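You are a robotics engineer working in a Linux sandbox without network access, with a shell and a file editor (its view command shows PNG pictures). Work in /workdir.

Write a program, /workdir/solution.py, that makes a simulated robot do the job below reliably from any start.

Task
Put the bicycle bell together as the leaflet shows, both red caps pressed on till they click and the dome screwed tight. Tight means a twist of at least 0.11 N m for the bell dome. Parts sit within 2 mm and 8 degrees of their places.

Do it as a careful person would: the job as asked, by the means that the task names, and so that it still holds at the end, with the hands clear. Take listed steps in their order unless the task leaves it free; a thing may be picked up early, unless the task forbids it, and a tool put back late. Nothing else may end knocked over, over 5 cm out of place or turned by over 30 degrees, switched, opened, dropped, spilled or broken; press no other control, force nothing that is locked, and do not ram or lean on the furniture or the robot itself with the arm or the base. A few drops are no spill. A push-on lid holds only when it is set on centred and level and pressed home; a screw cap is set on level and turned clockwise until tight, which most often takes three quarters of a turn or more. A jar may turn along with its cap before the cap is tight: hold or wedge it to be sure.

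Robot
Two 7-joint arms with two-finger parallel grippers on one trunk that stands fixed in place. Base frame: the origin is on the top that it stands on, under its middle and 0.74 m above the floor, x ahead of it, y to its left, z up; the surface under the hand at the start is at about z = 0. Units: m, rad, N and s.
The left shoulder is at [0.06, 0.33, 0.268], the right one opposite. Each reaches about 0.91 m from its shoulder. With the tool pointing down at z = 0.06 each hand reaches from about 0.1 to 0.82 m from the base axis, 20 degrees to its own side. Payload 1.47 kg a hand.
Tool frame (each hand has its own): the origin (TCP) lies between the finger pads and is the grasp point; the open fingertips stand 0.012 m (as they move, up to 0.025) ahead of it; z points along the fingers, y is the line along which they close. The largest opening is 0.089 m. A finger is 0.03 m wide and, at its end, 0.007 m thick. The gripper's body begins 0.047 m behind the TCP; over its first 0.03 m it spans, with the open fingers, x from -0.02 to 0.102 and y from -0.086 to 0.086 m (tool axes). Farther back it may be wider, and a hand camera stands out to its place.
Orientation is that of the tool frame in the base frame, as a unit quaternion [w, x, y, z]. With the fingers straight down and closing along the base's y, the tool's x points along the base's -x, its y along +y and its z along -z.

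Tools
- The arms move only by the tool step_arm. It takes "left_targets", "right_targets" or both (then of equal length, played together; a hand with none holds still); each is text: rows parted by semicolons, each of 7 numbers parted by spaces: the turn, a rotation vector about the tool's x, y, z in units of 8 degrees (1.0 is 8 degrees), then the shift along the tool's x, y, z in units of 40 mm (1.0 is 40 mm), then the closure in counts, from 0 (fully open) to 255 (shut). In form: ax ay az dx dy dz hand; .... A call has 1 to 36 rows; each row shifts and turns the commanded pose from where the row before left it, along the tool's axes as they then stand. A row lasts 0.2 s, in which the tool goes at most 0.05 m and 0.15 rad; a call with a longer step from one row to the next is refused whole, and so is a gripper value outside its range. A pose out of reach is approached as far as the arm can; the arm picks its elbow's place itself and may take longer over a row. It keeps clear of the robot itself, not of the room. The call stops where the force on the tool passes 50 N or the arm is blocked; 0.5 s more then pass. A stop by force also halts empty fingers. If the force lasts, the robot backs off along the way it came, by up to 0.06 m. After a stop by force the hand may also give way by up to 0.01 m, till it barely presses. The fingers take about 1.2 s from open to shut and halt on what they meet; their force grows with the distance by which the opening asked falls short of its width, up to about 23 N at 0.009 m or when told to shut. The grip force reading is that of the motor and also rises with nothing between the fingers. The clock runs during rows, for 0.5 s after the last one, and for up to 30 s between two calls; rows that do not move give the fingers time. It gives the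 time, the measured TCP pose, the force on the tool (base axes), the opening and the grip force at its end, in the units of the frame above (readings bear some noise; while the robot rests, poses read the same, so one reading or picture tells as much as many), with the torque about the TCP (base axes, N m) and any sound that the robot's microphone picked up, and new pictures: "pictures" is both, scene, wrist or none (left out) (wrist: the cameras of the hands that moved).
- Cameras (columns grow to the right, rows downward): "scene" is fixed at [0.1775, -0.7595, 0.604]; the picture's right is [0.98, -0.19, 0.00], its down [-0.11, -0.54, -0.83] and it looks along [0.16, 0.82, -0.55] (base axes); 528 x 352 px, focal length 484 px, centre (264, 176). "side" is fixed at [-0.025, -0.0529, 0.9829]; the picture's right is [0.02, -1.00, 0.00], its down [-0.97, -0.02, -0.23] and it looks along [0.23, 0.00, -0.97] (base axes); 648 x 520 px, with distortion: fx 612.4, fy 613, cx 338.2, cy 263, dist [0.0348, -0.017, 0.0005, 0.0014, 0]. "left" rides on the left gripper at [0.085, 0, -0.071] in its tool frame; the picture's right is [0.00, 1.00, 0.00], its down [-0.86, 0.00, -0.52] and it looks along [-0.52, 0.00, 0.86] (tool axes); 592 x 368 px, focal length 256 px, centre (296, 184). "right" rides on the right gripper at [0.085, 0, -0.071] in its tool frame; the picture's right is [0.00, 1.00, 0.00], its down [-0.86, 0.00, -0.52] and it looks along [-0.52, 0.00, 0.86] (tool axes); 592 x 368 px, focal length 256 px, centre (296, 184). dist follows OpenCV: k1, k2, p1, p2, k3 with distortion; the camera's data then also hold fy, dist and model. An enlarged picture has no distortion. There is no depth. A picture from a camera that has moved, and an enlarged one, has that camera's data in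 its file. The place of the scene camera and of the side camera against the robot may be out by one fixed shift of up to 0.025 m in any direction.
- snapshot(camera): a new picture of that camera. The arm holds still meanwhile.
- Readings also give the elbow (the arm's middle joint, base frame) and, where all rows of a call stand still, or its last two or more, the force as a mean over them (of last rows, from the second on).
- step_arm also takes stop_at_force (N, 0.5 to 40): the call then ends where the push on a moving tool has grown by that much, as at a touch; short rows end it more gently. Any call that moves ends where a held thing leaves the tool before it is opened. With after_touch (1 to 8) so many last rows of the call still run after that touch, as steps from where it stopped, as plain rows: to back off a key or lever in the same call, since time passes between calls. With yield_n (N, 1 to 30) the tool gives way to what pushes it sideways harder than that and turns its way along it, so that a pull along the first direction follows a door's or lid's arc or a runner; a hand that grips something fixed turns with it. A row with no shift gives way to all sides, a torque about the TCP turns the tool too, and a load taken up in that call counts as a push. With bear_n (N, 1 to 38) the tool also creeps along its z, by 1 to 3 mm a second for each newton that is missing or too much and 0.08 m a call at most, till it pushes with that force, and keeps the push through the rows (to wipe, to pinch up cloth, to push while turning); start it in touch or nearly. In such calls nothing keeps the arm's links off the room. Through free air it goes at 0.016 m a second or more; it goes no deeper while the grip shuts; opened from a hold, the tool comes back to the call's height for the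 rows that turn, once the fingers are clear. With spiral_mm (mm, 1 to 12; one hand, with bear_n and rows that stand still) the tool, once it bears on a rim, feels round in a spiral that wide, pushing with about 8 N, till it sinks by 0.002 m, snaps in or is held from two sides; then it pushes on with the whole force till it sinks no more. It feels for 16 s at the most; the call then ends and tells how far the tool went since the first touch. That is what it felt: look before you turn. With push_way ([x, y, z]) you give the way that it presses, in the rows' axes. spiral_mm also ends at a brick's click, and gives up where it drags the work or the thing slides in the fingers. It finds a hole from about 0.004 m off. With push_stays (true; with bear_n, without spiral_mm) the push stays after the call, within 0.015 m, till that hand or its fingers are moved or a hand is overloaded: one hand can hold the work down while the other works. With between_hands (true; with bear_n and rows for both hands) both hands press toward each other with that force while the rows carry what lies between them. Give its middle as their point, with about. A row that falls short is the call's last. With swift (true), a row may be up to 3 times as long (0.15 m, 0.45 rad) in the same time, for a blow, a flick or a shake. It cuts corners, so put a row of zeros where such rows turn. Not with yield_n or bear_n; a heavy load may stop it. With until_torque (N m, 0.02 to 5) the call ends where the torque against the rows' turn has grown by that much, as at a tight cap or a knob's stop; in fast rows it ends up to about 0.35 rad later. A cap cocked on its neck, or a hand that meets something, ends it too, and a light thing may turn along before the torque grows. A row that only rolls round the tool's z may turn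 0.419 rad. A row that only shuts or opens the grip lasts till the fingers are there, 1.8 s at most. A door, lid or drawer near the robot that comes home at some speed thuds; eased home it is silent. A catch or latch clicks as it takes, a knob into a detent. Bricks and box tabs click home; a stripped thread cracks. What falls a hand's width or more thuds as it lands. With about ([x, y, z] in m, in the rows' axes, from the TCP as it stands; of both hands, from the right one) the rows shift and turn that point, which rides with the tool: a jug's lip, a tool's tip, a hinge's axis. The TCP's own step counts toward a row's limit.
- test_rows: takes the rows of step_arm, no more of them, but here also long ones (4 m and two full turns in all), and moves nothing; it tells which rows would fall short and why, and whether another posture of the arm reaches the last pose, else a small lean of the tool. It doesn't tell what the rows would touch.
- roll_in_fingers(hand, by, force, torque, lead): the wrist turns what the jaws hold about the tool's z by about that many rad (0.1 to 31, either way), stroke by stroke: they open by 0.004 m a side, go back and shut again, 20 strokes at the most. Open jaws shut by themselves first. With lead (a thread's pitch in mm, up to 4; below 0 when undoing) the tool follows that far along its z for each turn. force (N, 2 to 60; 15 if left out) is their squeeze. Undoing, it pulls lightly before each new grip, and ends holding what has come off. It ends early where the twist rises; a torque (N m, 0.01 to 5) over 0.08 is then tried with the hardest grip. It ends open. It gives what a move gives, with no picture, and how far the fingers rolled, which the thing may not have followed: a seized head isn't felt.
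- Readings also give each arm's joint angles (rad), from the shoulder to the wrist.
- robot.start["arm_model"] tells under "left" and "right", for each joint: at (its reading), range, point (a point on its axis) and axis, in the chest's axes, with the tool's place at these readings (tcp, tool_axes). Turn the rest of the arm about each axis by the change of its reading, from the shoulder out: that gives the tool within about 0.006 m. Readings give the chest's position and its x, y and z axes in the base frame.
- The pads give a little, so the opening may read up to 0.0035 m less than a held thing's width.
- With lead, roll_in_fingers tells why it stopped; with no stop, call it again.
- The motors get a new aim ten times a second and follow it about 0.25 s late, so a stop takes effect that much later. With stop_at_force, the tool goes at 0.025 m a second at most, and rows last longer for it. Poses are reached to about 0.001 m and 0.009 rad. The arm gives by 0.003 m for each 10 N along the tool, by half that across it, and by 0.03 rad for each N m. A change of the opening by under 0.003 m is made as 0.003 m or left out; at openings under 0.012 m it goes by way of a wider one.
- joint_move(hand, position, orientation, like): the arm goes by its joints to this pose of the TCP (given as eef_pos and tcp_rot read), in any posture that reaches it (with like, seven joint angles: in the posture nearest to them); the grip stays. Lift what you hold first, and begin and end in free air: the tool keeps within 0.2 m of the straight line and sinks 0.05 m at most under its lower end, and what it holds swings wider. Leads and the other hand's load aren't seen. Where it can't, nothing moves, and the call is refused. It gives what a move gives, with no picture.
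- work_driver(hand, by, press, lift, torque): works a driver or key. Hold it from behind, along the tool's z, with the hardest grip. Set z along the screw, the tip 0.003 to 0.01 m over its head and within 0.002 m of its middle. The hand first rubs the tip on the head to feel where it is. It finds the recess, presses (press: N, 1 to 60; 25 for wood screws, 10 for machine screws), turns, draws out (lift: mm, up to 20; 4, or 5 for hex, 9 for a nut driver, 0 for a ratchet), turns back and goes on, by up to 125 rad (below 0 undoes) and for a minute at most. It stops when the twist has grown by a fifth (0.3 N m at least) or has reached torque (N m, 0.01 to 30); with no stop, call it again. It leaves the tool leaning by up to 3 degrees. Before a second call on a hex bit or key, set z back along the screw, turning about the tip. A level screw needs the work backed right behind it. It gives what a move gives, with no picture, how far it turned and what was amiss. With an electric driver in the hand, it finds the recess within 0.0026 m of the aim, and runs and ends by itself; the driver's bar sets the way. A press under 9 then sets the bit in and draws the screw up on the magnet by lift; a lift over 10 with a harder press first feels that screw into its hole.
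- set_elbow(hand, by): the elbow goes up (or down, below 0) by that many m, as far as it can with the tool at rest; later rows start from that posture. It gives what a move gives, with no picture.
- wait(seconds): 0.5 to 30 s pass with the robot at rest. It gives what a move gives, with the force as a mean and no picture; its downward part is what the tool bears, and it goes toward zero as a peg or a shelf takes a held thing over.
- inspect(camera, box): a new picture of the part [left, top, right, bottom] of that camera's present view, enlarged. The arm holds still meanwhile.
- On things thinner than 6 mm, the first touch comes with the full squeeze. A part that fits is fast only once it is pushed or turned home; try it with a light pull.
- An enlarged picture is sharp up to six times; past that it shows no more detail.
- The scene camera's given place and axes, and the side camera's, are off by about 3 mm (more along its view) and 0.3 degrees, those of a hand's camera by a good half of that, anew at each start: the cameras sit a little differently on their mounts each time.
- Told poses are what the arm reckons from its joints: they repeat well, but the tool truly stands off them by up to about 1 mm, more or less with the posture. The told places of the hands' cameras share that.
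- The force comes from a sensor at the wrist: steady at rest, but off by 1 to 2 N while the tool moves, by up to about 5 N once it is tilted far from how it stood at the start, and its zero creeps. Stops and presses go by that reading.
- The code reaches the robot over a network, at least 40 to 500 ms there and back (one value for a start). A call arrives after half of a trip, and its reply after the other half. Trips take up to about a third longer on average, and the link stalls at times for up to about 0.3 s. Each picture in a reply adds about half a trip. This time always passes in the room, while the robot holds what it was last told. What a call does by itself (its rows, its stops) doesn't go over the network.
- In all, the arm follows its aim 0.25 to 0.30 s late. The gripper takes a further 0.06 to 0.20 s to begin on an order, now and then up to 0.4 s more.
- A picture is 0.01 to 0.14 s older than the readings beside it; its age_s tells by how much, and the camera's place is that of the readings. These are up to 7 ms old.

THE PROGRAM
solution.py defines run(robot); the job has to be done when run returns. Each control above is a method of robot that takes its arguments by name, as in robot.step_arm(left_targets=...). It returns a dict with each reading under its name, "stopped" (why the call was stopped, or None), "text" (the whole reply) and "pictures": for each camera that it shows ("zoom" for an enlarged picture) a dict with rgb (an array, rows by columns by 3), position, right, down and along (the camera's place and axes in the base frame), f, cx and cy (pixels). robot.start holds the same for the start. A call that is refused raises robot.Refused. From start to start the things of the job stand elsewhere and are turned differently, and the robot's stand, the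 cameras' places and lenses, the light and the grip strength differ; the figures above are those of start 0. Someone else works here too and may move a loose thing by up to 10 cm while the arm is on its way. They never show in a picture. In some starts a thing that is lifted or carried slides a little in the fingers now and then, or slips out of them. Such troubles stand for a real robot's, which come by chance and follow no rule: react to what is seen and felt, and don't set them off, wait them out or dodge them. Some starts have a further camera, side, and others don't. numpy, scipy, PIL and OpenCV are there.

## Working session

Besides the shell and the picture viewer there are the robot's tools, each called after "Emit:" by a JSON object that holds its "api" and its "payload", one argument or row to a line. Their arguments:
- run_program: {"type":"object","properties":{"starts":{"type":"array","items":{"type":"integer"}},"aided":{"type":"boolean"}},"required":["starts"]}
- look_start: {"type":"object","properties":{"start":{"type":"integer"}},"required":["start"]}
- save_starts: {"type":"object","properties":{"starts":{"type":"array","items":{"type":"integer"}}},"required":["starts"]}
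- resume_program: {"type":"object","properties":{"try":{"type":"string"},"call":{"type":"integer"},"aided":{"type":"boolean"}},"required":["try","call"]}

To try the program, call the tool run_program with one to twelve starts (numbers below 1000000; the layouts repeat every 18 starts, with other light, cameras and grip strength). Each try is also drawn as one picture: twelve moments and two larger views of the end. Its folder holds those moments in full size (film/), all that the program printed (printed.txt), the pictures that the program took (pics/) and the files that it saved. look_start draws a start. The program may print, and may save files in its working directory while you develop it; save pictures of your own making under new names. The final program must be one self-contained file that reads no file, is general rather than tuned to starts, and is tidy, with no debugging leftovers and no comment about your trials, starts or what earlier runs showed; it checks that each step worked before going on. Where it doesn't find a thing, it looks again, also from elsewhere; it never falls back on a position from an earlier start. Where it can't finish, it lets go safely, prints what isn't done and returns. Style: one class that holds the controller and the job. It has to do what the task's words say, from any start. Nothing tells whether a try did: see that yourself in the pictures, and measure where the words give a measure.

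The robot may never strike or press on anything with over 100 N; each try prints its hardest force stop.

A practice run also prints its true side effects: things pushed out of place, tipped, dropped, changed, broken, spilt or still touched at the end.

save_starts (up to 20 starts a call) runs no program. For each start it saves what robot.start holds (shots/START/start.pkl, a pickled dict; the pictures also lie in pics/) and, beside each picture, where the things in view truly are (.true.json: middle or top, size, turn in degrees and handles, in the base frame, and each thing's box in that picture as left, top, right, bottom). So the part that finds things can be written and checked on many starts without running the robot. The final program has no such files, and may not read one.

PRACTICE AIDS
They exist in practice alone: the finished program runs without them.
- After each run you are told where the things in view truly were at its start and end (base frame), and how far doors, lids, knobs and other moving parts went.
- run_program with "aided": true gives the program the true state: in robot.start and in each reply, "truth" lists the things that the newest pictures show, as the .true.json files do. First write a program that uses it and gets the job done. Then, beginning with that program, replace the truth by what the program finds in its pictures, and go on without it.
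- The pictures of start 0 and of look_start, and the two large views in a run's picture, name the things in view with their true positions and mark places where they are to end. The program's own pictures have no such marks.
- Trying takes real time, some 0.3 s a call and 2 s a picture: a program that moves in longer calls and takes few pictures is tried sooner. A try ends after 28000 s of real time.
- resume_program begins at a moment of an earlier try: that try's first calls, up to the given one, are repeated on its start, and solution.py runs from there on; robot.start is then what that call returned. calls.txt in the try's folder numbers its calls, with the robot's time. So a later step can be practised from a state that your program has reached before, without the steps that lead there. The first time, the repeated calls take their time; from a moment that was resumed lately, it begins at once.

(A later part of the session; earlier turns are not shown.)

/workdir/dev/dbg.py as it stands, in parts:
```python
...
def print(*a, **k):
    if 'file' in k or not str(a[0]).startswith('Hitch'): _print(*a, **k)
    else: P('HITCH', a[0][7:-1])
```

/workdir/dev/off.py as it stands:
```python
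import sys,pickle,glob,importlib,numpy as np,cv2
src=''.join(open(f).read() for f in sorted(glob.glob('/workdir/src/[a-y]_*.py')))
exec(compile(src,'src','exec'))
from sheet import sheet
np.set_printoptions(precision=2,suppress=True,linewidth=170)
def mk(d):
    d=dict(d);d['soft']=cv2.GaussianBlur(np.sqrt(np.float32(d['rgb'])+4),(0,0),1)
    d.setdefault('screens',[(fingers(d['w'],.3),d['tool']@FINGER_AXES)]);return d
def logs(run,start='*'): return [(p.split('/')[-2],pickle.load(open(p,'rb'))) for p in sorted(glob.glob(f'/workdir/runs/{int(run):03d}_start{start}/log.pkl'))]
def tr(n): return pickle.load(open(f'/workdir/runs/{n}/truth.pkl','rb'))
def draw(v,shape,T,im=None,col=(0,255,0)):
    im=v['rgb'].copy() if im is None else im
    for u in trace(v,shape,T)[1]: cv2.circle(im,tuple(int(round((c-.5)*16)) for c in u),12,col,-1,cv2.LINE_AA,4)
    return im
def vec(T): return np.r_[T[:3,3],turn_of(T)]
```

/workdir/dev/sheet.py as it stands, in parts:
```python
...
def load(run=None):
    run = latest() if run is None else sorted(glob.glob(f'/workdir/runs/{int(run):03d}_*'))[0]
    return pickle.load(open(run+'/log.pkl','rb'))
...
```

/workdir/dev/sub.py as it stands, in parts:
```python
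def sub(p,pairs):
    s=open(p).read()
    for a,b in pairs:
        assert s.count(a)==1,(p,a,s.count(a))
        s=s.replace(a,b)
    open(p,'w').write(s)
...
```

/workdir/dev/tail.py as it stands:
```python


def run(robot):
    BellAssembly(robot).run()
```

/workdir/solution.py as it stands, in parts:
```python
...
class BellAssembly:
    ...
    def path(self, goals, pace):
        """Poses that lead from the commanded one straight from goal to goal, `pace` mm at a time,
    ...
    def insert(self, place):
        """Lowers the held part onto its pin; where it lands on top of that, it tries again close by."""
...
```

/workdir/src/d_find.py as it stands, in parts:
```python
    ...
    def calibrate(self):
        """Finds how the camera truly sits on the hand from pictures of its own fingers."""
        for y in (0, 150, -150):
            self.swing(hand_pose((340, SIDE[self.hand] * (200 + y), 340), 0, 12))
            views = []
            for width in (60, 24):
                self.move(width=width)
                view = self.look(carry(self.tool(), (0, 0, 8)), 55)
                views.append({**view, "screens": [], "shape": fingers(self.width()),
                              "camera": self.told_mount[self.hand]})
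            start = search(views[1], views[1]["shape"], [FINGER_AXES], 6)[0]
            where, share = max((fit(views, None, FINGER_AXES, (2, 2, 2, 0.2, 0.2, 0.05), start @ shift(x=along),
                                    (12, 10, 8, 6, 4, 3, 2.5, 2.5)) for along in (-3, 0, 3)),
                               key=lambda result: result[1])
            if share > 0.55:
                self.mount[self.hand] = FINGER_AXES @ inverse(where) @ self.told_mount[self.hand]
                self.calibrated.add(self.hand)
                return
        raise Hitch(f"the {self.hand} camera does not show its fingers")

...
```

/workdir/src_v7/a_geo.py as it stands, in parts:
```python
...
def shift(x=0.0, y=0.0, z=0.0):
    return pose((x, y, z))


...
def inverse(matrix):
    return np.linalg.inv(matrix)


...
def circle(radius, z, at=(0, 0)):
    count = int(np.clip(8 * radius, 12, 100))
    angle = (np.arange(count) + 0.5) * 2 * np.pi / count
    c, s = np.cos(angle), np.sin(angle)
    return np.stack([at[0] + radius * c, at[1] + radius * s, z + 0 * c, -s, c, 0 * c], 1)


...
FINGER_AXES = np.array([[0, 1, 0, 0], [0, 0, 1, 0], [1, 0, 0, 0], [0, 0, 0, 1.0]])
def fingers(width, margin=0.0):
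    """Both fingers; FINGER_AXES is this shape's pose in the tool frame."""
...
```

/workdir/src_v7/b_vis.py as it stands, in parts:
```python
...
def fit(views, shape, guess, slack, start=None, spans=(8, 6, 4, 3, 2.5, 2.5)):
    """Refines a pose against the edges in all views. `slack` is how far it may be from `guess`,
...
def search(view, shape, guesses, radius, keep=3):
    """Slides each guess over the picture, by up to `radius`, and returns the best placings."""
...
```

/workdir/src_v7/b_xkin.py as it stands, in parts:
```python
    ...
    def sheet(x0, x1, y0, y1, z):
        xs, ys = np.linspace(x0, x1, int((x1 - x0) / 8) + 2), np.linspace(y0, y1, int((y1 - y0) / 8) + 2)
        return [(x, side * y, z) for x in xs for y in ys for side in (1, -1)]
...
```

```bash
cd /workdir; grep -E "fit fingers" runs/041_start700/trace.txt | sed -E 's/ +/ /g' | cut -c1-170 | awk 'NR%3==0'; echo; grep -E "fit fingers" runs/039_start700/trace.txt | sed -E 's/ +/ /g' | cut -c1-170; echo; grep -h "fit fingers" runs/0[23]*/trace.txt | grep -o " q [0-9.]*" | awk '{print $2}' | paste - - - | awk '{m=$1; if($2>m)m=$2; if($3>m)m=$3; print m}' | sort -n | awk '{a[NR]=$1} END{print NR, a[1],a[2],a[3],a[4],a[5],a[6],a[int(NR*0.1)],a[int(NR/2)],a[NR]}'; grep -l "does not show its fingers" runs/*/trace.txt runs/*/printed.txt; cd dev; python3 - <<'E'
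from off import *
L=logs(41,700)[0][1]
idx=[i for i,d in enumerate(L) if d['name']=='calibrate']; print([(i,L[i]['hand'][0],round(L[i]['w'],1)) for i in idx])
ims=[]
for i in idx[:2]+idx[2:8]+idx[-4:]:
    im=L[i]['rgb'].copy()
    if L[i]['fits']:
        f=max(L[i]['fits'],key=lambda f:f[2])
        for u in f[3]: cv2.circle(im,tuple(int(c) for c in u),1,(0,255,0),-1)
    ims.append(im)
sheet(ims,idx[:8]+idx[-4:],4,scale=0.6)
E
```

```text
 fit fingers v[2, 3] at [-1.72 -2.2 0.19] yaw 92.8 tilt 90.2 q 0.78 d [ 0.19 -1.72 -2.2 -0.05 -0.15 -0.01]
 fit fingers v[27, 28] at [ 2.63 -0.3 2.68] yaw 90.3 tilt 90.3 q 0.43 d [ 2.68 2.63 -0.3 0.03 -0.26 -0. ]
 fit fingers v[29, 30] at [ 2.64 -0.31 3.26] yaw 90.5 tilt 90.1 q 0.38 d [ 3.26 2.64 -0.31 -0.03 -0.07 -0. ]
 fit fingers v[31, 32] at [-0.54 0.79 -3.22] yaw 88.8 tilt 90.1 q 0.25 d [-3.22 -0.54 0.79 -0.08 -0.14 0. ]
 fit fingers v[38, 39] at [ 2.61 -0.29 1.85] yaw 91.9 tilt 90.2 q 0.44 d [ 1.85 2.61 -0.29 -0.06 -0.17 -0.01]
 fit fingers v[40, 41] at [ 2.61 -0.3 5.37] yaw 88.2 tilt 90.0 q 0.38 d [ 5.37 2.61 -0.3 -0.05 -0.03 0. ]
 fit fingers v[42, 43] at [-0.55 0.8 -3.21] yaw 88.9 tilt 90.2 q 0.24 d [-3.21 -0.55 0.8 -0.08 -0.16 0. ]
 fit fingers v[49, 50] at [ 2.62 -0.3 2.79] yaw 90.0 tilt 90.2 q 0.41 d [ 2.79 2.62 -0.3 0. -0.22 -0. ]
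 fit fingers v[51, 52] at [ 2.61 -0.3 5.63] yaw 90.5 tilt 90.1 q 0.38 d [ 5.63 2.61 -0.3 -0.05 -0.06 -0. ]
 fit fingers v[53, 54] at [ 2.6 -0.29 1.58] yaw 96.0 tilt 90.0 q 0.35 d [ 1.58 2.6 -0.29 -0.06 -0.03 -0. ]

 fit fingers v[2, 3] at [-2.25 -2.32 0.45] yaw 104.7 tilt 90.1 q 0.85 d [ 0.45 -2.25 -2.32 0.04 -0.07 -0.02]
 fit fingers v[2, 3] at [-2.25 -2.32 0.45] yaw 104.9 tilt 90.1 q 0.85 d [ 0.45 -2.25 -2.32 0.04 -0.07 -0.02]
 fit fingers v[2, 3] at [-2.25 -2.32 0.45] yaw 104.8 tilt 90.1 q 0.84 d [ 0.45 -2.25 -2.32 0.04 -0.07 -0.02]
 fit fingers v[19, 20] at [ 2.38 0.61 -3.06] yaw 103.6 tilt 90.0 q 0.47 d [-3.06 2.38 0.61 -0.01 -0.04 -0.01]
 fit fingers v[19, 20] at [2.37 0.62 1.62] yaw -176.0 tilt 90.0 q 0.46 d [ 1.62 2.37 0.62 -0. 0. -0.01]
 fit fingers v[19, 20] at [2.37 0.63 2.77] yaw 92.2 tilt 90.1 q 0.44 d [ 2.77 2.37 0.63 0.04 -0.12 -0. ]
 fit fingers v[21, 22] at [ 0.51 -0.19 -4.58] yaw 91.0 tilt 90.1 q 0.18 d [-4.58 0.51 -0.19 -0.12 -0.11 -0. ]
 fit fingers v[21, 22] at [-0.41 -0.6 -3.4 ] yaw 87.7 tilt 90.1 q 0.20 d [-3.4 -0.41 -0.6 -0.08 -0.06 0. ]
 fit fingers v[21, 22] at [-0.87 -0.42 -2.83] yaw -88.4 tilt 89.8 q 0.26 d [-2.83 -0.87 -0.42 0.04 0.17 0. ]
 fit fingers v[23, 24] at [ 2.33 0.61 -6.89] yaw 115.4 tilt 90.0 q 0.86 d [-6.89 2.33 0.61 -0.01 -0.05 -0.02]
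 fit fingers v[23, 24] at [-0.48 -0.61 -3.3 ] yaw 90.0 tilt 90.1 q 0.16 d [-3.3 -0.48 -0.61 -0.13 -0.09 -0. ]
 fit fingers v[23, 24] at [-0.47 -0.61 -3.3 ] yaw 90.1 tilt 90.1 q 0.16 d [-3.3 -0.47 -0.61 -0.13 -0.09 -0. ]

172 0.26 0.47 0.73 0.74 0.74 0.75 0.77 0.82 0.89
runs/041_start700/trace.txt
[(2, 'l', 60.4), (3, 'l', 24.4), (27, 'r', 60.4), (28, 'r', 24.4), (29, 'r', 60.4), (30, 'r', 24.4), (31, 'r', 60.4), (32, 'r', 24.4), (38, 'r', 60.4), (39, 'r', 24.4), (40, 'r', 60.4), (41, 'r', 24.4), (42, 'r', 60.4), (43, 'r', 24.4), (49, 'r', 60.4), (50, 'r', 24.4), (51, 'r', 60.4), (52, 'r', 24.4), (53, 'r', 60.4), (54, 'r', 24.4)]
```

View /workdir/v/a.png

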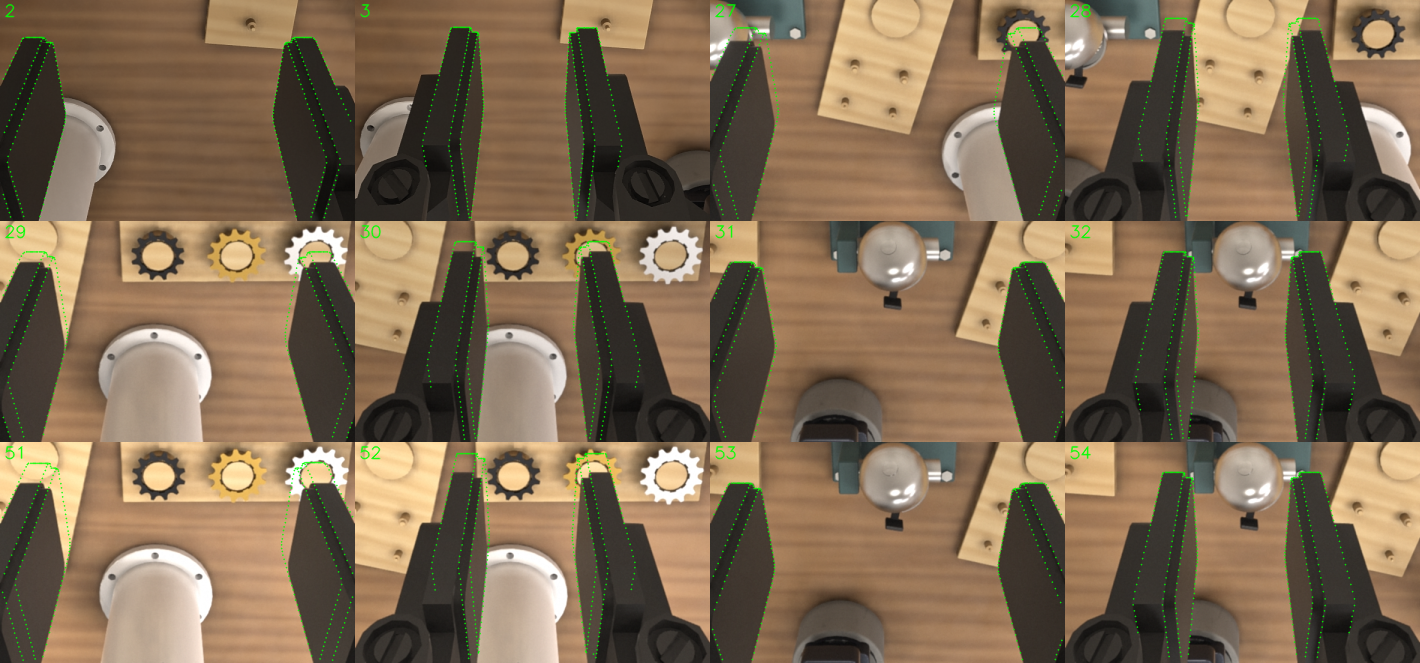

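```bash
cd /workdir/dev; cat > s21.py <<'E'
from off import *
import time
def calib(views, alongs, keep, radius):
    starts=search(views[1],views[1]['shape'],[FINGER_AXES],radius,keep)
    return max((fit(views,None,FINGER_AXES,(2,2,2,.2,.2,.05),s@shift(x=a),(12,10,8,6,4,3,2.5,2.5)) for s in starts for a in alongs),key=lambda r:r[1])
def calib2(views):
    guesses=[FINGER_AXES@shift(x=a) for a in range(-9,10,3)]
    starts=search(views[1],views[1]['shape'],guesses,6,7)
    return max((fit(views,None,FINGER_AXES,(2,2,2,.2,.2,.05),s,(12,10,8,6,4,3,2.5,2.5)) for s in starts+guesses),key=lambda r:r[1])
out=[]
for p in sorted(glob.glob('/workdir/runs/0[234]*/log.pkl'))[::-1]:
    if int(p.split('/')[-2][:3]) in (20,22,24,25,28,29,32,36): continue
    L=pickle.load(open(p,'rb')); idx=[i for i,d in enumerate(L) if d['name']=='calibrate']
    for i in idx[::2]:
        views=[{**mk(L[k]),'screens':[],'shape':fingers(L[k]['w']),'camera':L[k]['mount']} for k in (i,i+1)]
        r=[calib(views,(-3,0,3),1,6),calib(views,range(-9,10,3),1,6),calib2(views)]
        d=[vec(inverse(FINGER_AXES)@x[0])[:3] for x in r]
        out.append([x[1] for x in r]+list(d[2]))
        if min(x[1] for x in r)<0.7 or max(np.abs(d[0]-k).max() for k in d)>0.15: print(p.split('/')[-2],i,[(k.round(2).tolist(),round(x[1],2)) for k,x in zip(d,r)],flush=True)
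out=np.array(out); print(len(out),'min q',out[:,:3].min(0),'offset sd',out[:,3:].std(0),'max',np.abs(out[:,3:]).max(0))
E
timeout 570 python3 s21.py
```

```text
041_start700 27 [([-2.04, 2.62, -0.31], np.float64(0.45)), ([-7.2, 2.62, -0.34], np.float64(0.84)), ([-7.2, 2.62, -0.34], np.float64(0.84))]
041_start700 29 [([-3.23, 2.63, -0.31], np.float64(0.48)), ([-7.19, 2.62, -0.33], np.float64(0.85)), ([-7.19, 2.62, -0.33], np.float64(0.85))]
041_start700 31 [([-6.44, 2.02, -0.1], np.float64(0.49)), ([-6.44, 2.02, -0.1], np.float64(0.49)), ([-7.2, 2.63, -0.33], np.float64(0.86))]
041_start700 38 [([-3.26, 2.62, -0.32], np.float64(0.48)), ([-7.17, 2.61, -0.34], np.float64(0.86)), ([-7.17, 2.61, -0.34], np.float64(0.86))]
041_start700 40 [([0.85, 2.61, -0.3], np.float64(0.46)), ([-7.17, 2.6, -0.33], np.float64(0.86)), ([-7.17, 2.6, -0.33], np.float64(0.86))]
041_start700 42 [([-6.22, 1.84, -0.03], np.float64(0.26)), ([-7.12, 2.48, -0.25], np.float64(0.45)), ([-7.19, 2.62, -0.33], np.float64(0.87))]
041_start700 49 [([-3.2, 2.61, -0.31], np.float64(0.47)), ([-7.18, 2.61, -0.33], np.float64(0.86)), ([-7.18, 2.61, -0.33], np.float64(0.86))]
041_start700 51 [([0.95, 2.59, -0.31], np.float64(0.43)), ([-7.17, 2.6, -0.33], np.float64(0.86)), ([-7.17, 2.61, -0.33], np.float64(0.86))]
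039_start700 19 [([-3.06, 2.38, 0.61], np.float64(0.47)), ([-6.93, 2.35, 0.61], np.float64(0.85)), ([-6.93, 2.35, 0.61], np.float64(0.85))]
039_start700 21 [([-2.83, -0.87, -0.42], np.float64(0.26)), ([-6.93, 2.36, 0.61], np.float64(0.85)), ([-6.93, 2.36, 0.61], np.float64(0.87))]
112 min q [0.26 0.45 0.73] offset sd [2.86 1.56 1.09] max [7.2  4.2  3.85]
```

```bash
cd /workdir; cat > /tmp/ed.py <<'E'
import sys; sys.path.insert(0,'/workdir/dev')
from sub import sub
sub('/workdir/src/d_find.py',[
('''            start = search(views[1], views[1]["shape"], [FINGER_AXES], 6)[0]
            where, share = max((fit(views, None, FINGER_AXES, (2, 2, 2, 0.2, 0.2, 0.05), start @ shift(x=along),
                                    (12, 10, 8, 6, 4, 3, 2.5, 2.5)) for along in (-3, 0, 3)),
                               key=lambda result: result[1])
            if share > 0.55:
''','''            starts = [FINGER_AXES @ shift(x=along) for along in range(-9, 10, 3)]
            starts += search(views[1], views[1]["shape"], starts, 6, len(starts))
            fits = [fit(views, None, FINGER_AXES, (2, 2, 2, 0.2, 0.2, 0.05), start, (12, 10, 8, 6, 4, 3, 2.5, 2.5))
                    for start in starts]
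            where, share = max(fits, key=lambda result: result[1])
            if share > 0.6:
'''),
])
E
python3 /tmp/ed.py; awk 'length>120' src/*.py; sed -i "s/^DROP = .*/DROP = {'lever': 1, 'ring': 1, 'cap': 1, 'dome': 1}; LAST = ''; NEAR = 0.2; FORCE_DRAG = 0.0; BACK = 0.0/" dev/dbg.py; dev/mk2.sh dev/tail.py; python3 -m py_compile solution.py
```

```text
(no output)
```

Emit:
{"api": "run_program", "payload": {
  "starts": [712,713,714,715,716,717,718,719,720,730,733,734]
}}

```text
start 712: the program ran to its end; ended at 723 s after 425 calls; force stops 0; side effects: none; picture: runs/042_start712/film.png
truly, at the start (base frame, m): thumb lever middle [0.25, 0.61, 0.027], turned -78.0 degrees; white gear middle [0.189, 0.599, 0.025], turned -78.0 degrees; yellow striker rotor middle [0.142, 0.59, 0.029], turned -78.0 degrees; brass striker ring middle [0.28, 0.309, 0.024], turned -84.0 degrees; brass striker ring middle [0.286, 0.258, 0.024], turned -84.0 degrees; red peg cap middle [0.234, 0.305, 0.024], turned -84.0 degrees; red peg cap middle [0.24, 0.253, 0.024], turned -84.0 degrees; bell dome middle [0.358, 0.358, 0.021], turned -138.0 degrees; red knurled ring middle [0.293, 0.048, 0.026], turned -90.0 degrees; rusty sprocket middle [0.293, 0.128, 0.026], turned -90.0 degrees; cassette leaflet middle [0.504, -0.12, 0.133], turned -90.0 degrees; gold sprocket middle [0.217, 0.088, 0.026], turned -90.0 degrees; sprocket board middle [0.255, 0.088, 0.014], turned -90.0 degrees; new silver sprocket middle [0.217, 0.012, 0.026], turned -90.0 degrees; black sprocket middle [0.217, 0.164, 0.026], turned -90.0 degrees; dome board middle [0.299, 0.285, 0.013], turned -84.0 degrees
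truly, at the end (base frame, m): thumb lever middle [0.212, 0.436, 0.079], turned -91.0 degrees; white gear middle [0.235, 0.426, 0.077], turned -177.0 degrees; yellow striker rotor middle [0.235, 0.44, 0.084], turned -90.0 degrees; brass striker ring middle [0.235, 0.455, 0.087], turned 17.0 degrees; brass striker ring middle [0.235, 0.425, 0.087], turned -158.0 degrees; red peg cap middle [0.235, 0.456, 0.093], turned -108.0 degrees; red peg cap middle [0.235, 0.425, 0.093], turned 33.0 degrees; bell dome middle [0.235, 0.44, 0.094], turned 152.0 degrees
The bell is put together.

start 713: the program ran to its end; ended at 829 s after 428 calls; force stops 0; side effects: none; picture: runs/042_start713/film.png
truly, at the start (base frame, m): thumb lever middle [0.287, 0.141, 0.027], turned -74.0 degrees; white gear middle [0.227, 0.125, 0.025], turned -74.0 degrees; yellow striker rotor middle [0.181, 0.112, 0.029], turned -74.0 degrees; brass striker ring middle [0.159, -0.148, 0.024], turned -113.0 degrees; brass striker ring middle [0.139, -0.196, 0.024], turned -113.0 degrees; red peg cap middle [0.117, -0.13, 0.024], turned -113.0 degrees; red peg cap middle [0.097, -0.178, 0.024], turned -113.0 degrees; bell dome middle [0.32, -0.125, 0.015], turned -123.0 degrees; rusty sprocket middle [0.293, -0.372, 0.026], turned -90.0 degrees; red knurled ring middle [0.293, -0.452, 0.026], turned -90.0 degrees; black sprocket middle [0.217, -0.336, 0.026], turned -90.0 degrees; sprocket board middle [0.255, -0.412, 0.014], turned -90.0 degrees; gold sprocket middle [0.217, -0.412, 0.026], turned -90.0 degrees; bell leaflet middle [0.546, -0.053, 0.133], turned -83.0 degrees; cassette leaflet middle [0.504, -0.62, 0.133], turned -90.0 degrees; new silver sprocket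 middle [0.217, -0.488, 0.026], turned -90.0 degrees
truly, at the end (base frame, m): thumb lever middle [0.212, -0.064, 0.079], turned -88.0 degrees; white gear middle [0.235, -0.074, 0.077], turned -178.0 degrees; yellow striker rotor middle [0.235, -0.06, 0.084], turned -91.0 degrees; brass striker ring middle [0.235, -0.045, 0.087], turned -168.0 degrees; brass striker ring middle [0.235, -0.074, 0.087], turned -92.0 degrees; red peg cap middle [0.235, -0.044, 0.093], turned -161.0 degrees; red peg cap middle [0.235, -0.075, 0.093], turned -89.0 degrees; bell dome middle [0.235, -0.06, 0.094], turned -92.0 degrees
The bell is put together.

start 714: the program ran to its end; ended at 699 s after 434 calls; force stops 0; side effects: none; picture: runs/042_start714/film.png
truly, at the start (base frame, m): thumb lever middle [0.329, 0.104, 0.027], turned -89.0 degrees; white gear middle [0.267, 0.105, 0.025], turned -89.0 degrees; yellow striker rotor middle [0.219, 0.104, 0.029], turned -89.0 degrees; brass striker ring middle [0.151, -0.173, 0.024], turned -87.0 degrees; brass striker ring middle [0.154, -0.225, 0.024], turned -87.0 degrees; red peg cap middle [0.105, -0.175, 0.024], turned -87.0 degrees; red peg cap middle [0.108, -0.227, 0.024], turned -87.0 degrees; bell dome middle [0.32, -0.177, 0.015], turned -96.0 degrees; rusty sprocket middle [0.293, -0.372, 0.026], turned -90.0 degrees; bell leaflet middle [0.542, -0.099, 0.133], turned -90.0 degrees; red knurled ring middle [0.293, -0.452, 0.026], turned -90.0 degrees; gear board middle [0.279, 0.105, 0.014], turned -89.0 degrees; sprocket board middle [0.255, -0.412, 0.014], turned -90.0 degrees; black sprocket middle [0.217, -0.336, 0.026], turned -90.0 degrees; cassette leaflet middle [0.504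, -0.62, 0.133], turned -90.0 degrees; gold sprocket middle [0.217, -0.412, 0.026], turned -90.0 degrees
truly, at the end (base frame, m): thumb lever middle [0.212, -0.064, 0.079], turned -89.0 degrees; white gear middle [0.235, -0.074, 0.077], turned -144.0 degrees; yellow striker rotor middle [0.235, -0.06, 0.084], turned -91.0 degrees; brass striker ring middle [0.236, -0.044, 0.087], turned 83.0 degrees; brass striker ring middle [0.235, -0.075, 0.087], turned -56.0 degrees; red peg cap middle [0.235, -0.044, 0.093], turned 105.0 degrees; red peg cap middle [0.235, -0.075, 0.093], turned -60.0 degrees; bell dome middle [0.235, -0.06, 0.094], turned -109.0 degrees
The bell is put together.

start 715: the program ran to its end; ended at 718 s after 426 calls; force stops 0; side effects: none; picture: runs/042_start715/film.png
truly, at the start (base frame, m): thumb lever middle [0.293, 0.657, 0.027], turned -71.0 degrees; white gear middle [0.234, 0.639, 0.025], turned -71.0 degrees; yellow striker rotor middle [0.188, 0.624, 0.029], turned -71.0 degrees; brass striker ring middle [0.27, 0.359, 0.024], turned -84.0 degrees; brass striker ring middle [0.276, 0.307, 0.024], turned -84.0 degrees; red peg cap middle [0.224, 0.354, 0.024], turned -84.0 degrees; red peg cap middle [0.23, 0.302, 0.024], turned -84.0 degrees; bell dome middle [0.13, 0.455, 0.015], turned -179.0 degrees; cassette leaflet middle [0.504, -0.07, 0.133], turned -90.0 degrees; red knurled ring middle [0.293, 0.098, 0.026], turned -90.0 degrees; rusty sprocket middle [0.293, 0.178, 0.026], turned -90.0 degrees; new silver sprocket middle [0.217, 0.062, 0.026], turned -90.0 degrees; gold sprocket middle [0.217, 0.138, 0.026], turned -90.0 degrees; sprocket board middle [0.255, 0.138, 0.014],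 turned -90.0 degrees; black sprocket middle [0.217, 0.214, 0.026], turned -90.0 degrees; gear board middle [0.245, 0.643, 0.014], turned -71.0 degrees
truly, at the end (base frame, m): thumb lever middle [0.212, 0.486, 0.079], turned -91.0 degrees; white gear middle [0.235, 0.476, 0.077], turned -178.0 degrees; yellow striker rotor middle [0.235, 0.49, 0.084], turned -89.0 degrees; brass striker ring middle [0.235, 0.506, 0.087], turned -16.0 degrees; brass striker ring middle [0.235, 0.476, 0.087], turned -154.0 degrees; red peg cap middle [0.235, 0.506, 0.093], turned 64.0 degrees; red peg cap middle [0.235, 0.475, 0.093], turned -111.0 degrees; bell dome middle [0.235, 0.49, 0.094], turned -57.0 degrees
The bell is put together.

start 716: the program ran to its end; ended at 950 s after 464 calls; force stops 0; side effects: none; picture: runs/042_start716/film.png
truly, at the start (base frame, m): thumb lever middle [0.238, 0.603, 0.027], turned -121.0 degrees; white gear middle [0.186, 0.636, 0.025], turned -121.0 degrees; yellow striker rotor middle [0.145, 0.66, 0.029], turned -121.0 degrees; brass striker ring middle [0.267, 0.331, 0.024], turned -75.0 degrees; brass striker ring middle [0.281, 0.281, 0.024], turned -75.0 degrees; red peg cap middle [0.223, 0.319, 0.024], turned -75.0 degrees; red peg cap middle [0.236, 0.269, 0.024], turned -75.0 degrees; bell dome middle [0.144, 0.46, 0.015], turned 98.0 degrees; cassette leaflet middle [0.504, -0.12, 0.133], turned -90.0 degrees; gear board middle [0.196, 0.63, 0.014], turned -121.0 degrees; red knurled ring middle [0.293, 0.048, 0.026], turned -90.0 degrees; rusty sprocket middle [0.293, 0.128, 0.026], turned -90.0 degrees; new silver sprocket middle [0.217, 0.012, 0.026], turned -90.0 degrees; sprocket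 board middle [0.255, 0.088, 0.014], turned -90.0 degrees
truly, at the end (base frame, m): thumb lever middle [0.212, 0.436, 0.079], turned -87.0 degrees; white gear middle [0.235, 0.426, 0.077], turned 176.0 degrees; yellow striker rotor middle [0.235, 0.44, 0.084], turned -90.0 degrees; brass striker ring middle [0.235, 0.456, 0.087], turned 15.0 degrees; brass striker ring middle [0.235, 0.424, 0.087], turned -5.0 degrees; red peg cap middle [0.235, 0.456, 0.093], turned 142.0 degrees; red peg cap middle [0.235, 0.425, 0.093], turned 97.0 degrees; bell dome middle [0.235, 0.44, 0.094], turned -12.0 degrees
Hitch: the fingers cannot get round the dome.
The bell is put together.

start 717: the program ran to its end; ended at 1354 s after 610 calls; force stops 0; side effects: none; picture: runs/042_start717/film.png
truly, at the start (base frame, m): thumb lever middle [0.284, 0.18, 0.027], turned -84.0 degrees; white gear middle [0.222, 0.177, 0.025], turned -84.0 degrees; yellow striker rotor middle [0.175, 0.172, 0.029], turned -84.0 degrees; brass striker ring middle [0.287, -0.102, 0.024], turned -91.0 degrees; brass striker ring middle [0.286, -0.154, 0.024], turned -91.0 degrees; red peg cap middle [0.241, -0.101, 0.024], turned -91.0 degrees; red peg cap middle [0.24, -0.153, 0.024], turned -91.0 degrees; bell dome middle [0.39, -0.021, 0.015], turned 170.0 degrees; dome board middle [0.302, -0.129, 0.013], turned -91.0 degrees; bell leaflet middle [0.548, 0.017, 0.133], turned -92.0 degrees; rusty sprocket middle [0.293, -0.272, 0.026], turned -90.0 degrees; black sprocket middle [0.217, -0.236, 0.026], turned -90.0 degrees; gear board middle [0.234, 0.178, 0.014], turned -84.0 degrees; red knurled ring middle [0.293, -0.352, 0.026], turned -90.0 degrees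; gold sprocket middle [0.217, -0.312, 0.026], turned -90.0 degrees; sprocket board middle [0.255, -0.312, 0.014], turned -90.0 degrees
truly, at the end (base frame, m): thumb lever middle [0.212, 0.036, 0.079], turned -90.0 degrees; white gear middle [0.235, 0.026, 0.077], turned -145.0 degrees; yellow striker rotor middle [0.235, 0.04, 0.084], turned 76.0 degrees; brass striker ring middle [0.239, 0.054, 0.087], turned -99.0 degrees; brass striker ring middle [0.231, 0.024, 0.087], turned -123.0 degrees; red peg cap middle [0.239, 0.055, 0.094], turned -116.0 degrees; red peg cap middle [0.24, -0.153, 0.024], turned -91.0 degrees; bell dome middle [0.39, -0.021, 0.015], turned 170.0 degrees
Hitch: the cap does not sit on its seat.
Hitch: no hand can get at the cap.
Hitch: the cap is no longer where it was.
Hitch: the cap is no longer where it was.
Hitch: the cap is no longer where it was.
Hitch: the cap does not sit on its seat.
Hitch: no hand can get at the cap.
Hitch: no hand can get at the cap.
Hitch: the fingers cannot get round the cap.
Hitch: the cap is no longer where it was.
Stopped: the cap is not to be seen where a hand can get at it.
Not done: cap, cap, dome.

start 718: the program ran to its end; ended at 802 s after 473 calls; force stops 0; side effects: none; picture: runs/042_start718/film.png
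truly, at the start (base frame, m): thumb lever middle [0.327, 0.109, 0.027], turned -95.0 degrees; white gear middle [0.266, 0.116, 0.025], turned -95.0 degrees; yellow striker rotor middle [0.218, 0.12, 0.029], turned -95.0 degrees; brass striker ring middle [0.176, -0.172, 0.024], turned -104.0 degrees; brass striker ring middle [0.163, -0.222, 0.024], turned -104.0 degrees; red peg cap middle [0.131, -0.16, 0.024], turned -104.0 degrees; red peg cap middle [0.119, -0.211, 0.024], turned -104.0 degrees; bell dome middle [0.329, 0.002, 0.015], turned -153.0 degrees; bell leaflet middle [0.53, -0.029, 0.133], turned -93.0 degrees; rusty sprocket middle [0.293, -0.372, 0.026], turned -90.0 degrees; black sprocket middle [0.217, -0.336, 0.026], turned -90.0 degrees; gear board middle [0.278, 0.115, 0.014], turned -95.0 degrees; red knurled ring middle [0.293, -0.452, 0.026], turned -90.0 degrees; gold sprocket middle [0.217, -0.412, 0.026], turned -90.0 degrees; sprocket board middle [0.255, -0.412, 0.014], turned -90.0 degrees; new silver sprocket middle [0.217, -0.488, 0.026], turned -90.0 degrees
truly, at the end (base frame, m): thumb lever middle [0.212, -0.064, 0.079], turned -90.0 degrees; white gear middle [0.235, -0.074, 0.077], turned -145.0 degrees; yellow striker rotor middle [0.235, -0.06, 0.084], turned -90.0 degrees; brass striker ring middle [0.235, -0.044, 0.087], turned -124.0 degrees; brass striker ring middle [0.235, -0.074, 0.087], turned -87.0 degrees; red peg cap middle [0.235, -0.044, 0.093], turned 94.0 degrees; red peg cap middle [0.235, -0.075, 0.093], turned -75.0 degrees; bell dome middle [0.235, -0.06, 0.094], turned -169.0 degrees
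The bell is put together.

start 719: the program ran to its end; ended at 635 s after 402 calls; force stops 0; side effects: none; picture: runs/042_start719/film.png
truly, at the start (base frame, m): thumb lever middle [0.331, 0.186, 0.027], turned -97.0 degrees; white gear middle [0.27, 0.196, 0.025], turned -97.0 degrees; yellow striker rotor middle [0.222, 0.202, 0.029], turned -97.0 degrees; brass striker ring middle [0.271, -0.088, 0.024], turned -96.0 degrees; brass striker ring middle [0.266, -0.14, 0.024], turned -96.0 degrees; red peg cap middle [0.225, -0.083, 0.024], turned -96.0 degrees; red peg cap middle [0.22, -0.135, 0.024], turned -96.0 degrees; bell dome middle [0.103, 0.024, 0.015], turned 59.0 degrees; bell leaflet middle [0.523, -0.025, 0.133], turned -88.0 degrees; gear board middle [0.282, 0.194, 0.014], turned -97.0 degrees; dome board middle [0.284, -0.116, 0.013], turned -96.0 degrees; rusty sprocket middle [0.293, -0.272, 0.026], turned -90.0 degrees; black sprocket middle [0.217, -0.236, 0.026], turned -90.0 degrees; red knurled ring middle [0.293, -0.352, 0.026], turned -90.0 degrees; gold sprocket middle [0.217, -0.312, 0.026], turned -90.0 degrees; sprocket board middle [0.255, -0.312, 0.014], turned -90.0 degrees
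truly, at the end (base frame, m): thumb lever middle [0.212, 0.036, 0.079], turned -91.0 degrees; white gear middle [0.235, 0.026, 0.077], turned -145.0 degrees; yellow striker rotor middle [0.235, 0.04, 0.084], turned -89.0 degrees; brass striker ring middle [0.235, 0.056, 0.087], turned -53.0 degrees; brass striker ring middle [0.236, 0.025, 0.087], turned -93.0 degrees; red peg cap middle [0.235, 0.056, 0.093], turned -45.0 degrees; red peg cap middle [0.235, 0.025, 0.093], turned -49.0 degrees; bell dome middle [0.235, 0.04, 0.094], turned -148.0 degrees
The bell is put together.

start 720: the program ran to its end; ended at 682 s after 428 calls; force stops 0; side effects: none; picture: runs/042_start720/film.png
truly, at the start (base frame, m): thumb lever middle [0.3, 0.122, 0.027], turned -97.0 degrees; white gear middle [0.239, 0.132, 0.025], turned -97.0 degrees; yellow striker rotor middle [0.192, 0.138, 0.029], turned -97.0 degrees; brass striker ring middle [0.2, -0.179, 0.024], turned -95.0 degrees; brass striker ring middle [0.195, -0.231, 0.024], turned -95.0 degrees; red peg cap middle [0.154, -0.175, 0.024], turned -95.0 degrees; red peg cap middle [0.149, -0.227, 0.024], turned -95.0 degrees; bell dome middle [0.102, -0.016, 0.015], turned 172.0 degrees; rusty sprocket middle [0.293, -0.372, 0.026], turned -90.0 degrees; red knurled ring middle [0.293, -0.452, 0.026], turned -90.0 degrees; bell leaflet middle [0.499, -0.132, 0.133], turned -88.0 degrees; cassette leaflet middle [0.504, -0.62, 0.133], turned -90.0 degrees; gear board middle [0.251, 0.13, 0.014], turned -97.0 degrees; sprocket board middle [0.255, -0.412, 0.014], turned -90.0 degrees; black sprocket middle [0.217, -0.336, 0.026], turned -90.0 degrees; gold sprocket middle [0.217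, -0.412, 0.026], turned -90.0 degrees
truly, at the end (base frame, m): thumb lever middle [0.212, -0.064, 0.079], turned -90.0 degrees; white gear middle [0.235, -0.074, 0.077], turned -150.0 degrees; yellow striker rotor middle [0.235, -0.06, 0.084], turned -90.0 degrees; brass striker ring middle [0.235, -0.045, 0.087], turned 1.0 degrees; brass striker ring middle [0.235, -0.075, 0.087], turned -71.0 degrees; red peg cap middle [0.235, -0.045, 0.093], turned 73.0 degrees; red peg cap middle [0.235, -0.076, 0.093], turned -48.0 degrees; bell dome middle [0.235, -0.06, 0.094], turned 57.0 degrees
The bell is put together.

start 730: the program ran to its end; ended at 689 s after 429 calls; force stops 0; side effects: none; picture: runs/042_start730/film.png
truly, at the start (base frame, m): thumb lever middle [0.25, 0.61, 0.027], turned -78.0 degrees; white gear middle [0.189, 0.599, 0.025], turned -78.0 degrees; yellow striker rotor middle [0.142, 0.59, 0.029], turned -78.0 degrees; brass striker ring middle [0.28, 0.309, 0.024], turned -84.0 degrees; brass striker ring middle [0.286, 0.258, 0.024], turned -84.0 degrees; red peg cap middle [0.234, 0.305, 0.024], turned -84.0 degrees; red peg cap middle [0.24, 0.253, 0.024], turned -84.0 degrees; bell dome middle [0.358, 0.358, 0.021], turned -138.0 degrees; red knurled ring middle [0.293, 0.048, 0.026], turned -90.0 degrees; rusty sprocket middle [0.293, 0.128, 0.026], turned -90.0 degrees; cassette leaflet middle [0.504, -0.12, 0.133], turned -90.0 degrees; sprocket board middle [0.255, 0.088, 0.014], turned -90.0 degrees; gold sprocket middle [0.217, 0.088, 0.026], turned -90.0 degrees; new silver sprocket middle [0.217, 0.012, 0.026], turned -90.0 degrees; black sprocket middle [0.217, 0.164, 0.026], turned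 -90.0 degrees; gear board middle [0.201, 0.602, 0.014], turned -78.0 degrees
truly, at the end (base frame, m): thumb lever middle [0.212, 0.436, 0.079], turned -90.0 degrees; white gear middle [0.235, 0.426, 0.077], turned 180.0 degrees; yellow striker rotor middle [0.235, 0.44, 0.084], turned -92.0 degrees; brass striker ring middle [0.236, 0.456, 0.087], turned 18.0 degrees; brass striker ring middle [0.235, 0.425, 0.087], turned 13.0 degrees; red peg cap middle [0.235, 0.456, 0.093], turned -109.0 degrees; red peg cap middle [0.234, 0.425, 0.093], turned 34.0 degrees; bell dome middle [0.235, 0.44, 0.094], turned 157.0 degrees
The bell is put together.

start 733: the program ran to its end; ended at 830 s after 453 calls; force stops 0; side effects: none; picture: runs/042_start733/film.png
truly, at the start (base frame, m): thumb lever middle [0.292, 0.657, 0.027], turned -71.0 degrees; white gear middle [0.233, 0.639, 0.025], turned -71.0 degrees; yellow striker rotor middle [0.188, 0.624, 0.029], turned -71.0 degrees; brass striker ring middle [0.27, 0.359, 0.024], turned -84.0 degrees; brass striker ring middle [0.275, 0.308, 0.024], turned -84.0 degrees; red peg cap middle [0.224, 0.354, 0.024], turned -84.0 degrees; red peg cap middle [0.23, 0.303, 0.024], turned -84.0 degrees; bell dome middle [0.13, 0.456, 0.015], turned -179.0 degrees; cassette leaflet middle [0.504, -0.07, 0.133], turned -90.0 degrees; red knurled ring middle [0.293, 0.098, 0.026], turned -90.0 degrees; rusty sprocket middle [0.293, 0.178, 0.026], turned -90.0 degrees; new silver sprocket middle [0.217, 0.062, 0.026], turned -90.0 degrees; sprocket board middle [0.255, 0.138, 0.014], turned -90.0 degrees; gold sprocket middle [0.217, 0.138, 0.026], turned -90.0 degrees; gear board middle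 [0.245, 0.643, 0.014], turned -71.0 degrees; black sprocket middle [0.217, 0.214, 0.026], turned -90.0 degrees
truly, at the end (base frame, m): thumb lever middle [0.212, 0.486, 0.079], turned -88.0 degrees; white gear middle [0.235, 0.476, 0.077], turned -164.0 degrees; yellow striker rotor middle [0.235, 0.49, 0.084], turned -88.0 degrees; brass striker ring middle [0.234, 0.506, 0.087], turned -13.0 degrees; brass striker ring middle [0.235, 0.476, 0.087], turned -177.0 degrees; red peg cap middle [0.234, 0.506, 0.093], turned 64.0 degrees; red peg cap middle [0.235, 0.475, 0.093], turned -110.0 degrees; bell dome middle [0.235, 0.49, 0.094], turned -58.0 degrees
The bell is put together.

start 734: the program ran to its end; ended at 941 s after 517 calls; force stops 0; side effects: none; picture: runs/042_start734/film.png
truly, at the start (base frame, m): thumb lever middle [0.238, 0.603, 0.027], turned -121.0 degrees; white gear middle [0.186, 0.636, 0.025], turned -121.0 degrees; yellow striker rotor middle [0.145, 0.66, 0.029], turned -121.0 degrees; brass striker ring middle [0.267, 0.331, 0.024], turned -75.0 degrees; brass striker ring middle [0.281, 0.281, 0.024], turned -75.0 degrees; red peg cap middle [0.223, 0.319, 0.024], turned -75.0 degrees; red peg cap middle [0.236, 0.269, 0.024], turned -75.0 degrees; bell dome middle [0.144, 0.46, 0.015], turned 98.0 degrees; cassette leaflet middle [0.504, -0.12, 0.133], turned -90.0 degrees; red knurled ring middle [0.293, 0.048, 0.026], turned -90.0 degrees; rusty sprocket middle [0.293, 0.128, 0.026], turned -90.0 degrees; sprocket board middle [0.255, 0.088, 0.014], turned -90.0 degrees; new silver sprocket middle [0.217, 0.012, 0.026], turned -90.0 degrees; gold sprocket middle [0.217, 0.088, 0.026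], turned -90.0 degrees; black sprocket middle [0.217, 0.164, 0.026], turned -90.0 degrees; gear board middle [0.196, 0.63, 0.014], turned -121.0 degrees
truly, at the end (base frame, m): thumb lever middle [0.212, 0.436, 0.079], turned -91.0 degrees; white gear middle [0.235, 0.426, 0.077], turned -161.0 degrees; yellow striker rotor middle [0.235, 0.44, 0.084], turned -89.0 degrees; brass striker ring middle [0.235, 0.456, 0.087], turned 19.0 degrees; brass striker ring middle [0.235, 0.426, 0.087], turned -3.0 degrees; red peg cap middle [0.235, 0.456, 0.093], turned 144.0 degrees; red peg cap middle [0.235, 0.425, 0.093], turned 94.0 degrees; bell dome middle [0.235, 0.44, 0.094], turned -9.0 degrees
Hitch: the fingers cannot get round the dome.
The bell is put together.
```

```bash
cd /workdir; cp solution.py dev/clean_v3.py; rm -rf src_v8; cp -r src src_v8; python3 - <<'E'
import cv2,glob,numpy as np
fs=sorted(glob.glob('/workdir/runs/042_start717/pics/*_zoom.png'),key=lambda f:int(f.split('/')[-1].split('_')[0]))
print(len(fs),[f.split('/')[-1][:3] for f in fs[30:100]])
ims=[]
for f in fs[40:76]:
    im=cv2.imread(f); im=cv2.resize(im,(250,155),interpolation=cv2.INTER_AREA); cv2.putText(im,f.split('/')[-1][:3],(5,16),0,0.5,(0,255,255),1); ims.append(im)
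cv2.imwrite('/workdir/v/d717.png',np.vstack([np.hstack(ims[i:i+6]) for i in range(0,36,6)]))
E
```

```text
222 ['098', '105', '108', '109', '112', '117', '122', '129', '132', '139', '146', '148', '149', '153', '158', '162', '168', '170', '177', '184', '186', '187', '190', '195', '201', '203', '210', '216', '218', '219', '223', '227', '234', '236', '242', '249', '251', '252', '255', '260', '262', '264', '269', '271', '274', '275', '276', '277', '278', '280', '283', '287', '289', '291', '292', '295', '296', '298', '302', '305', '307', '308', '309', '310', '311', '313', '315', '320', '322', '324']
```

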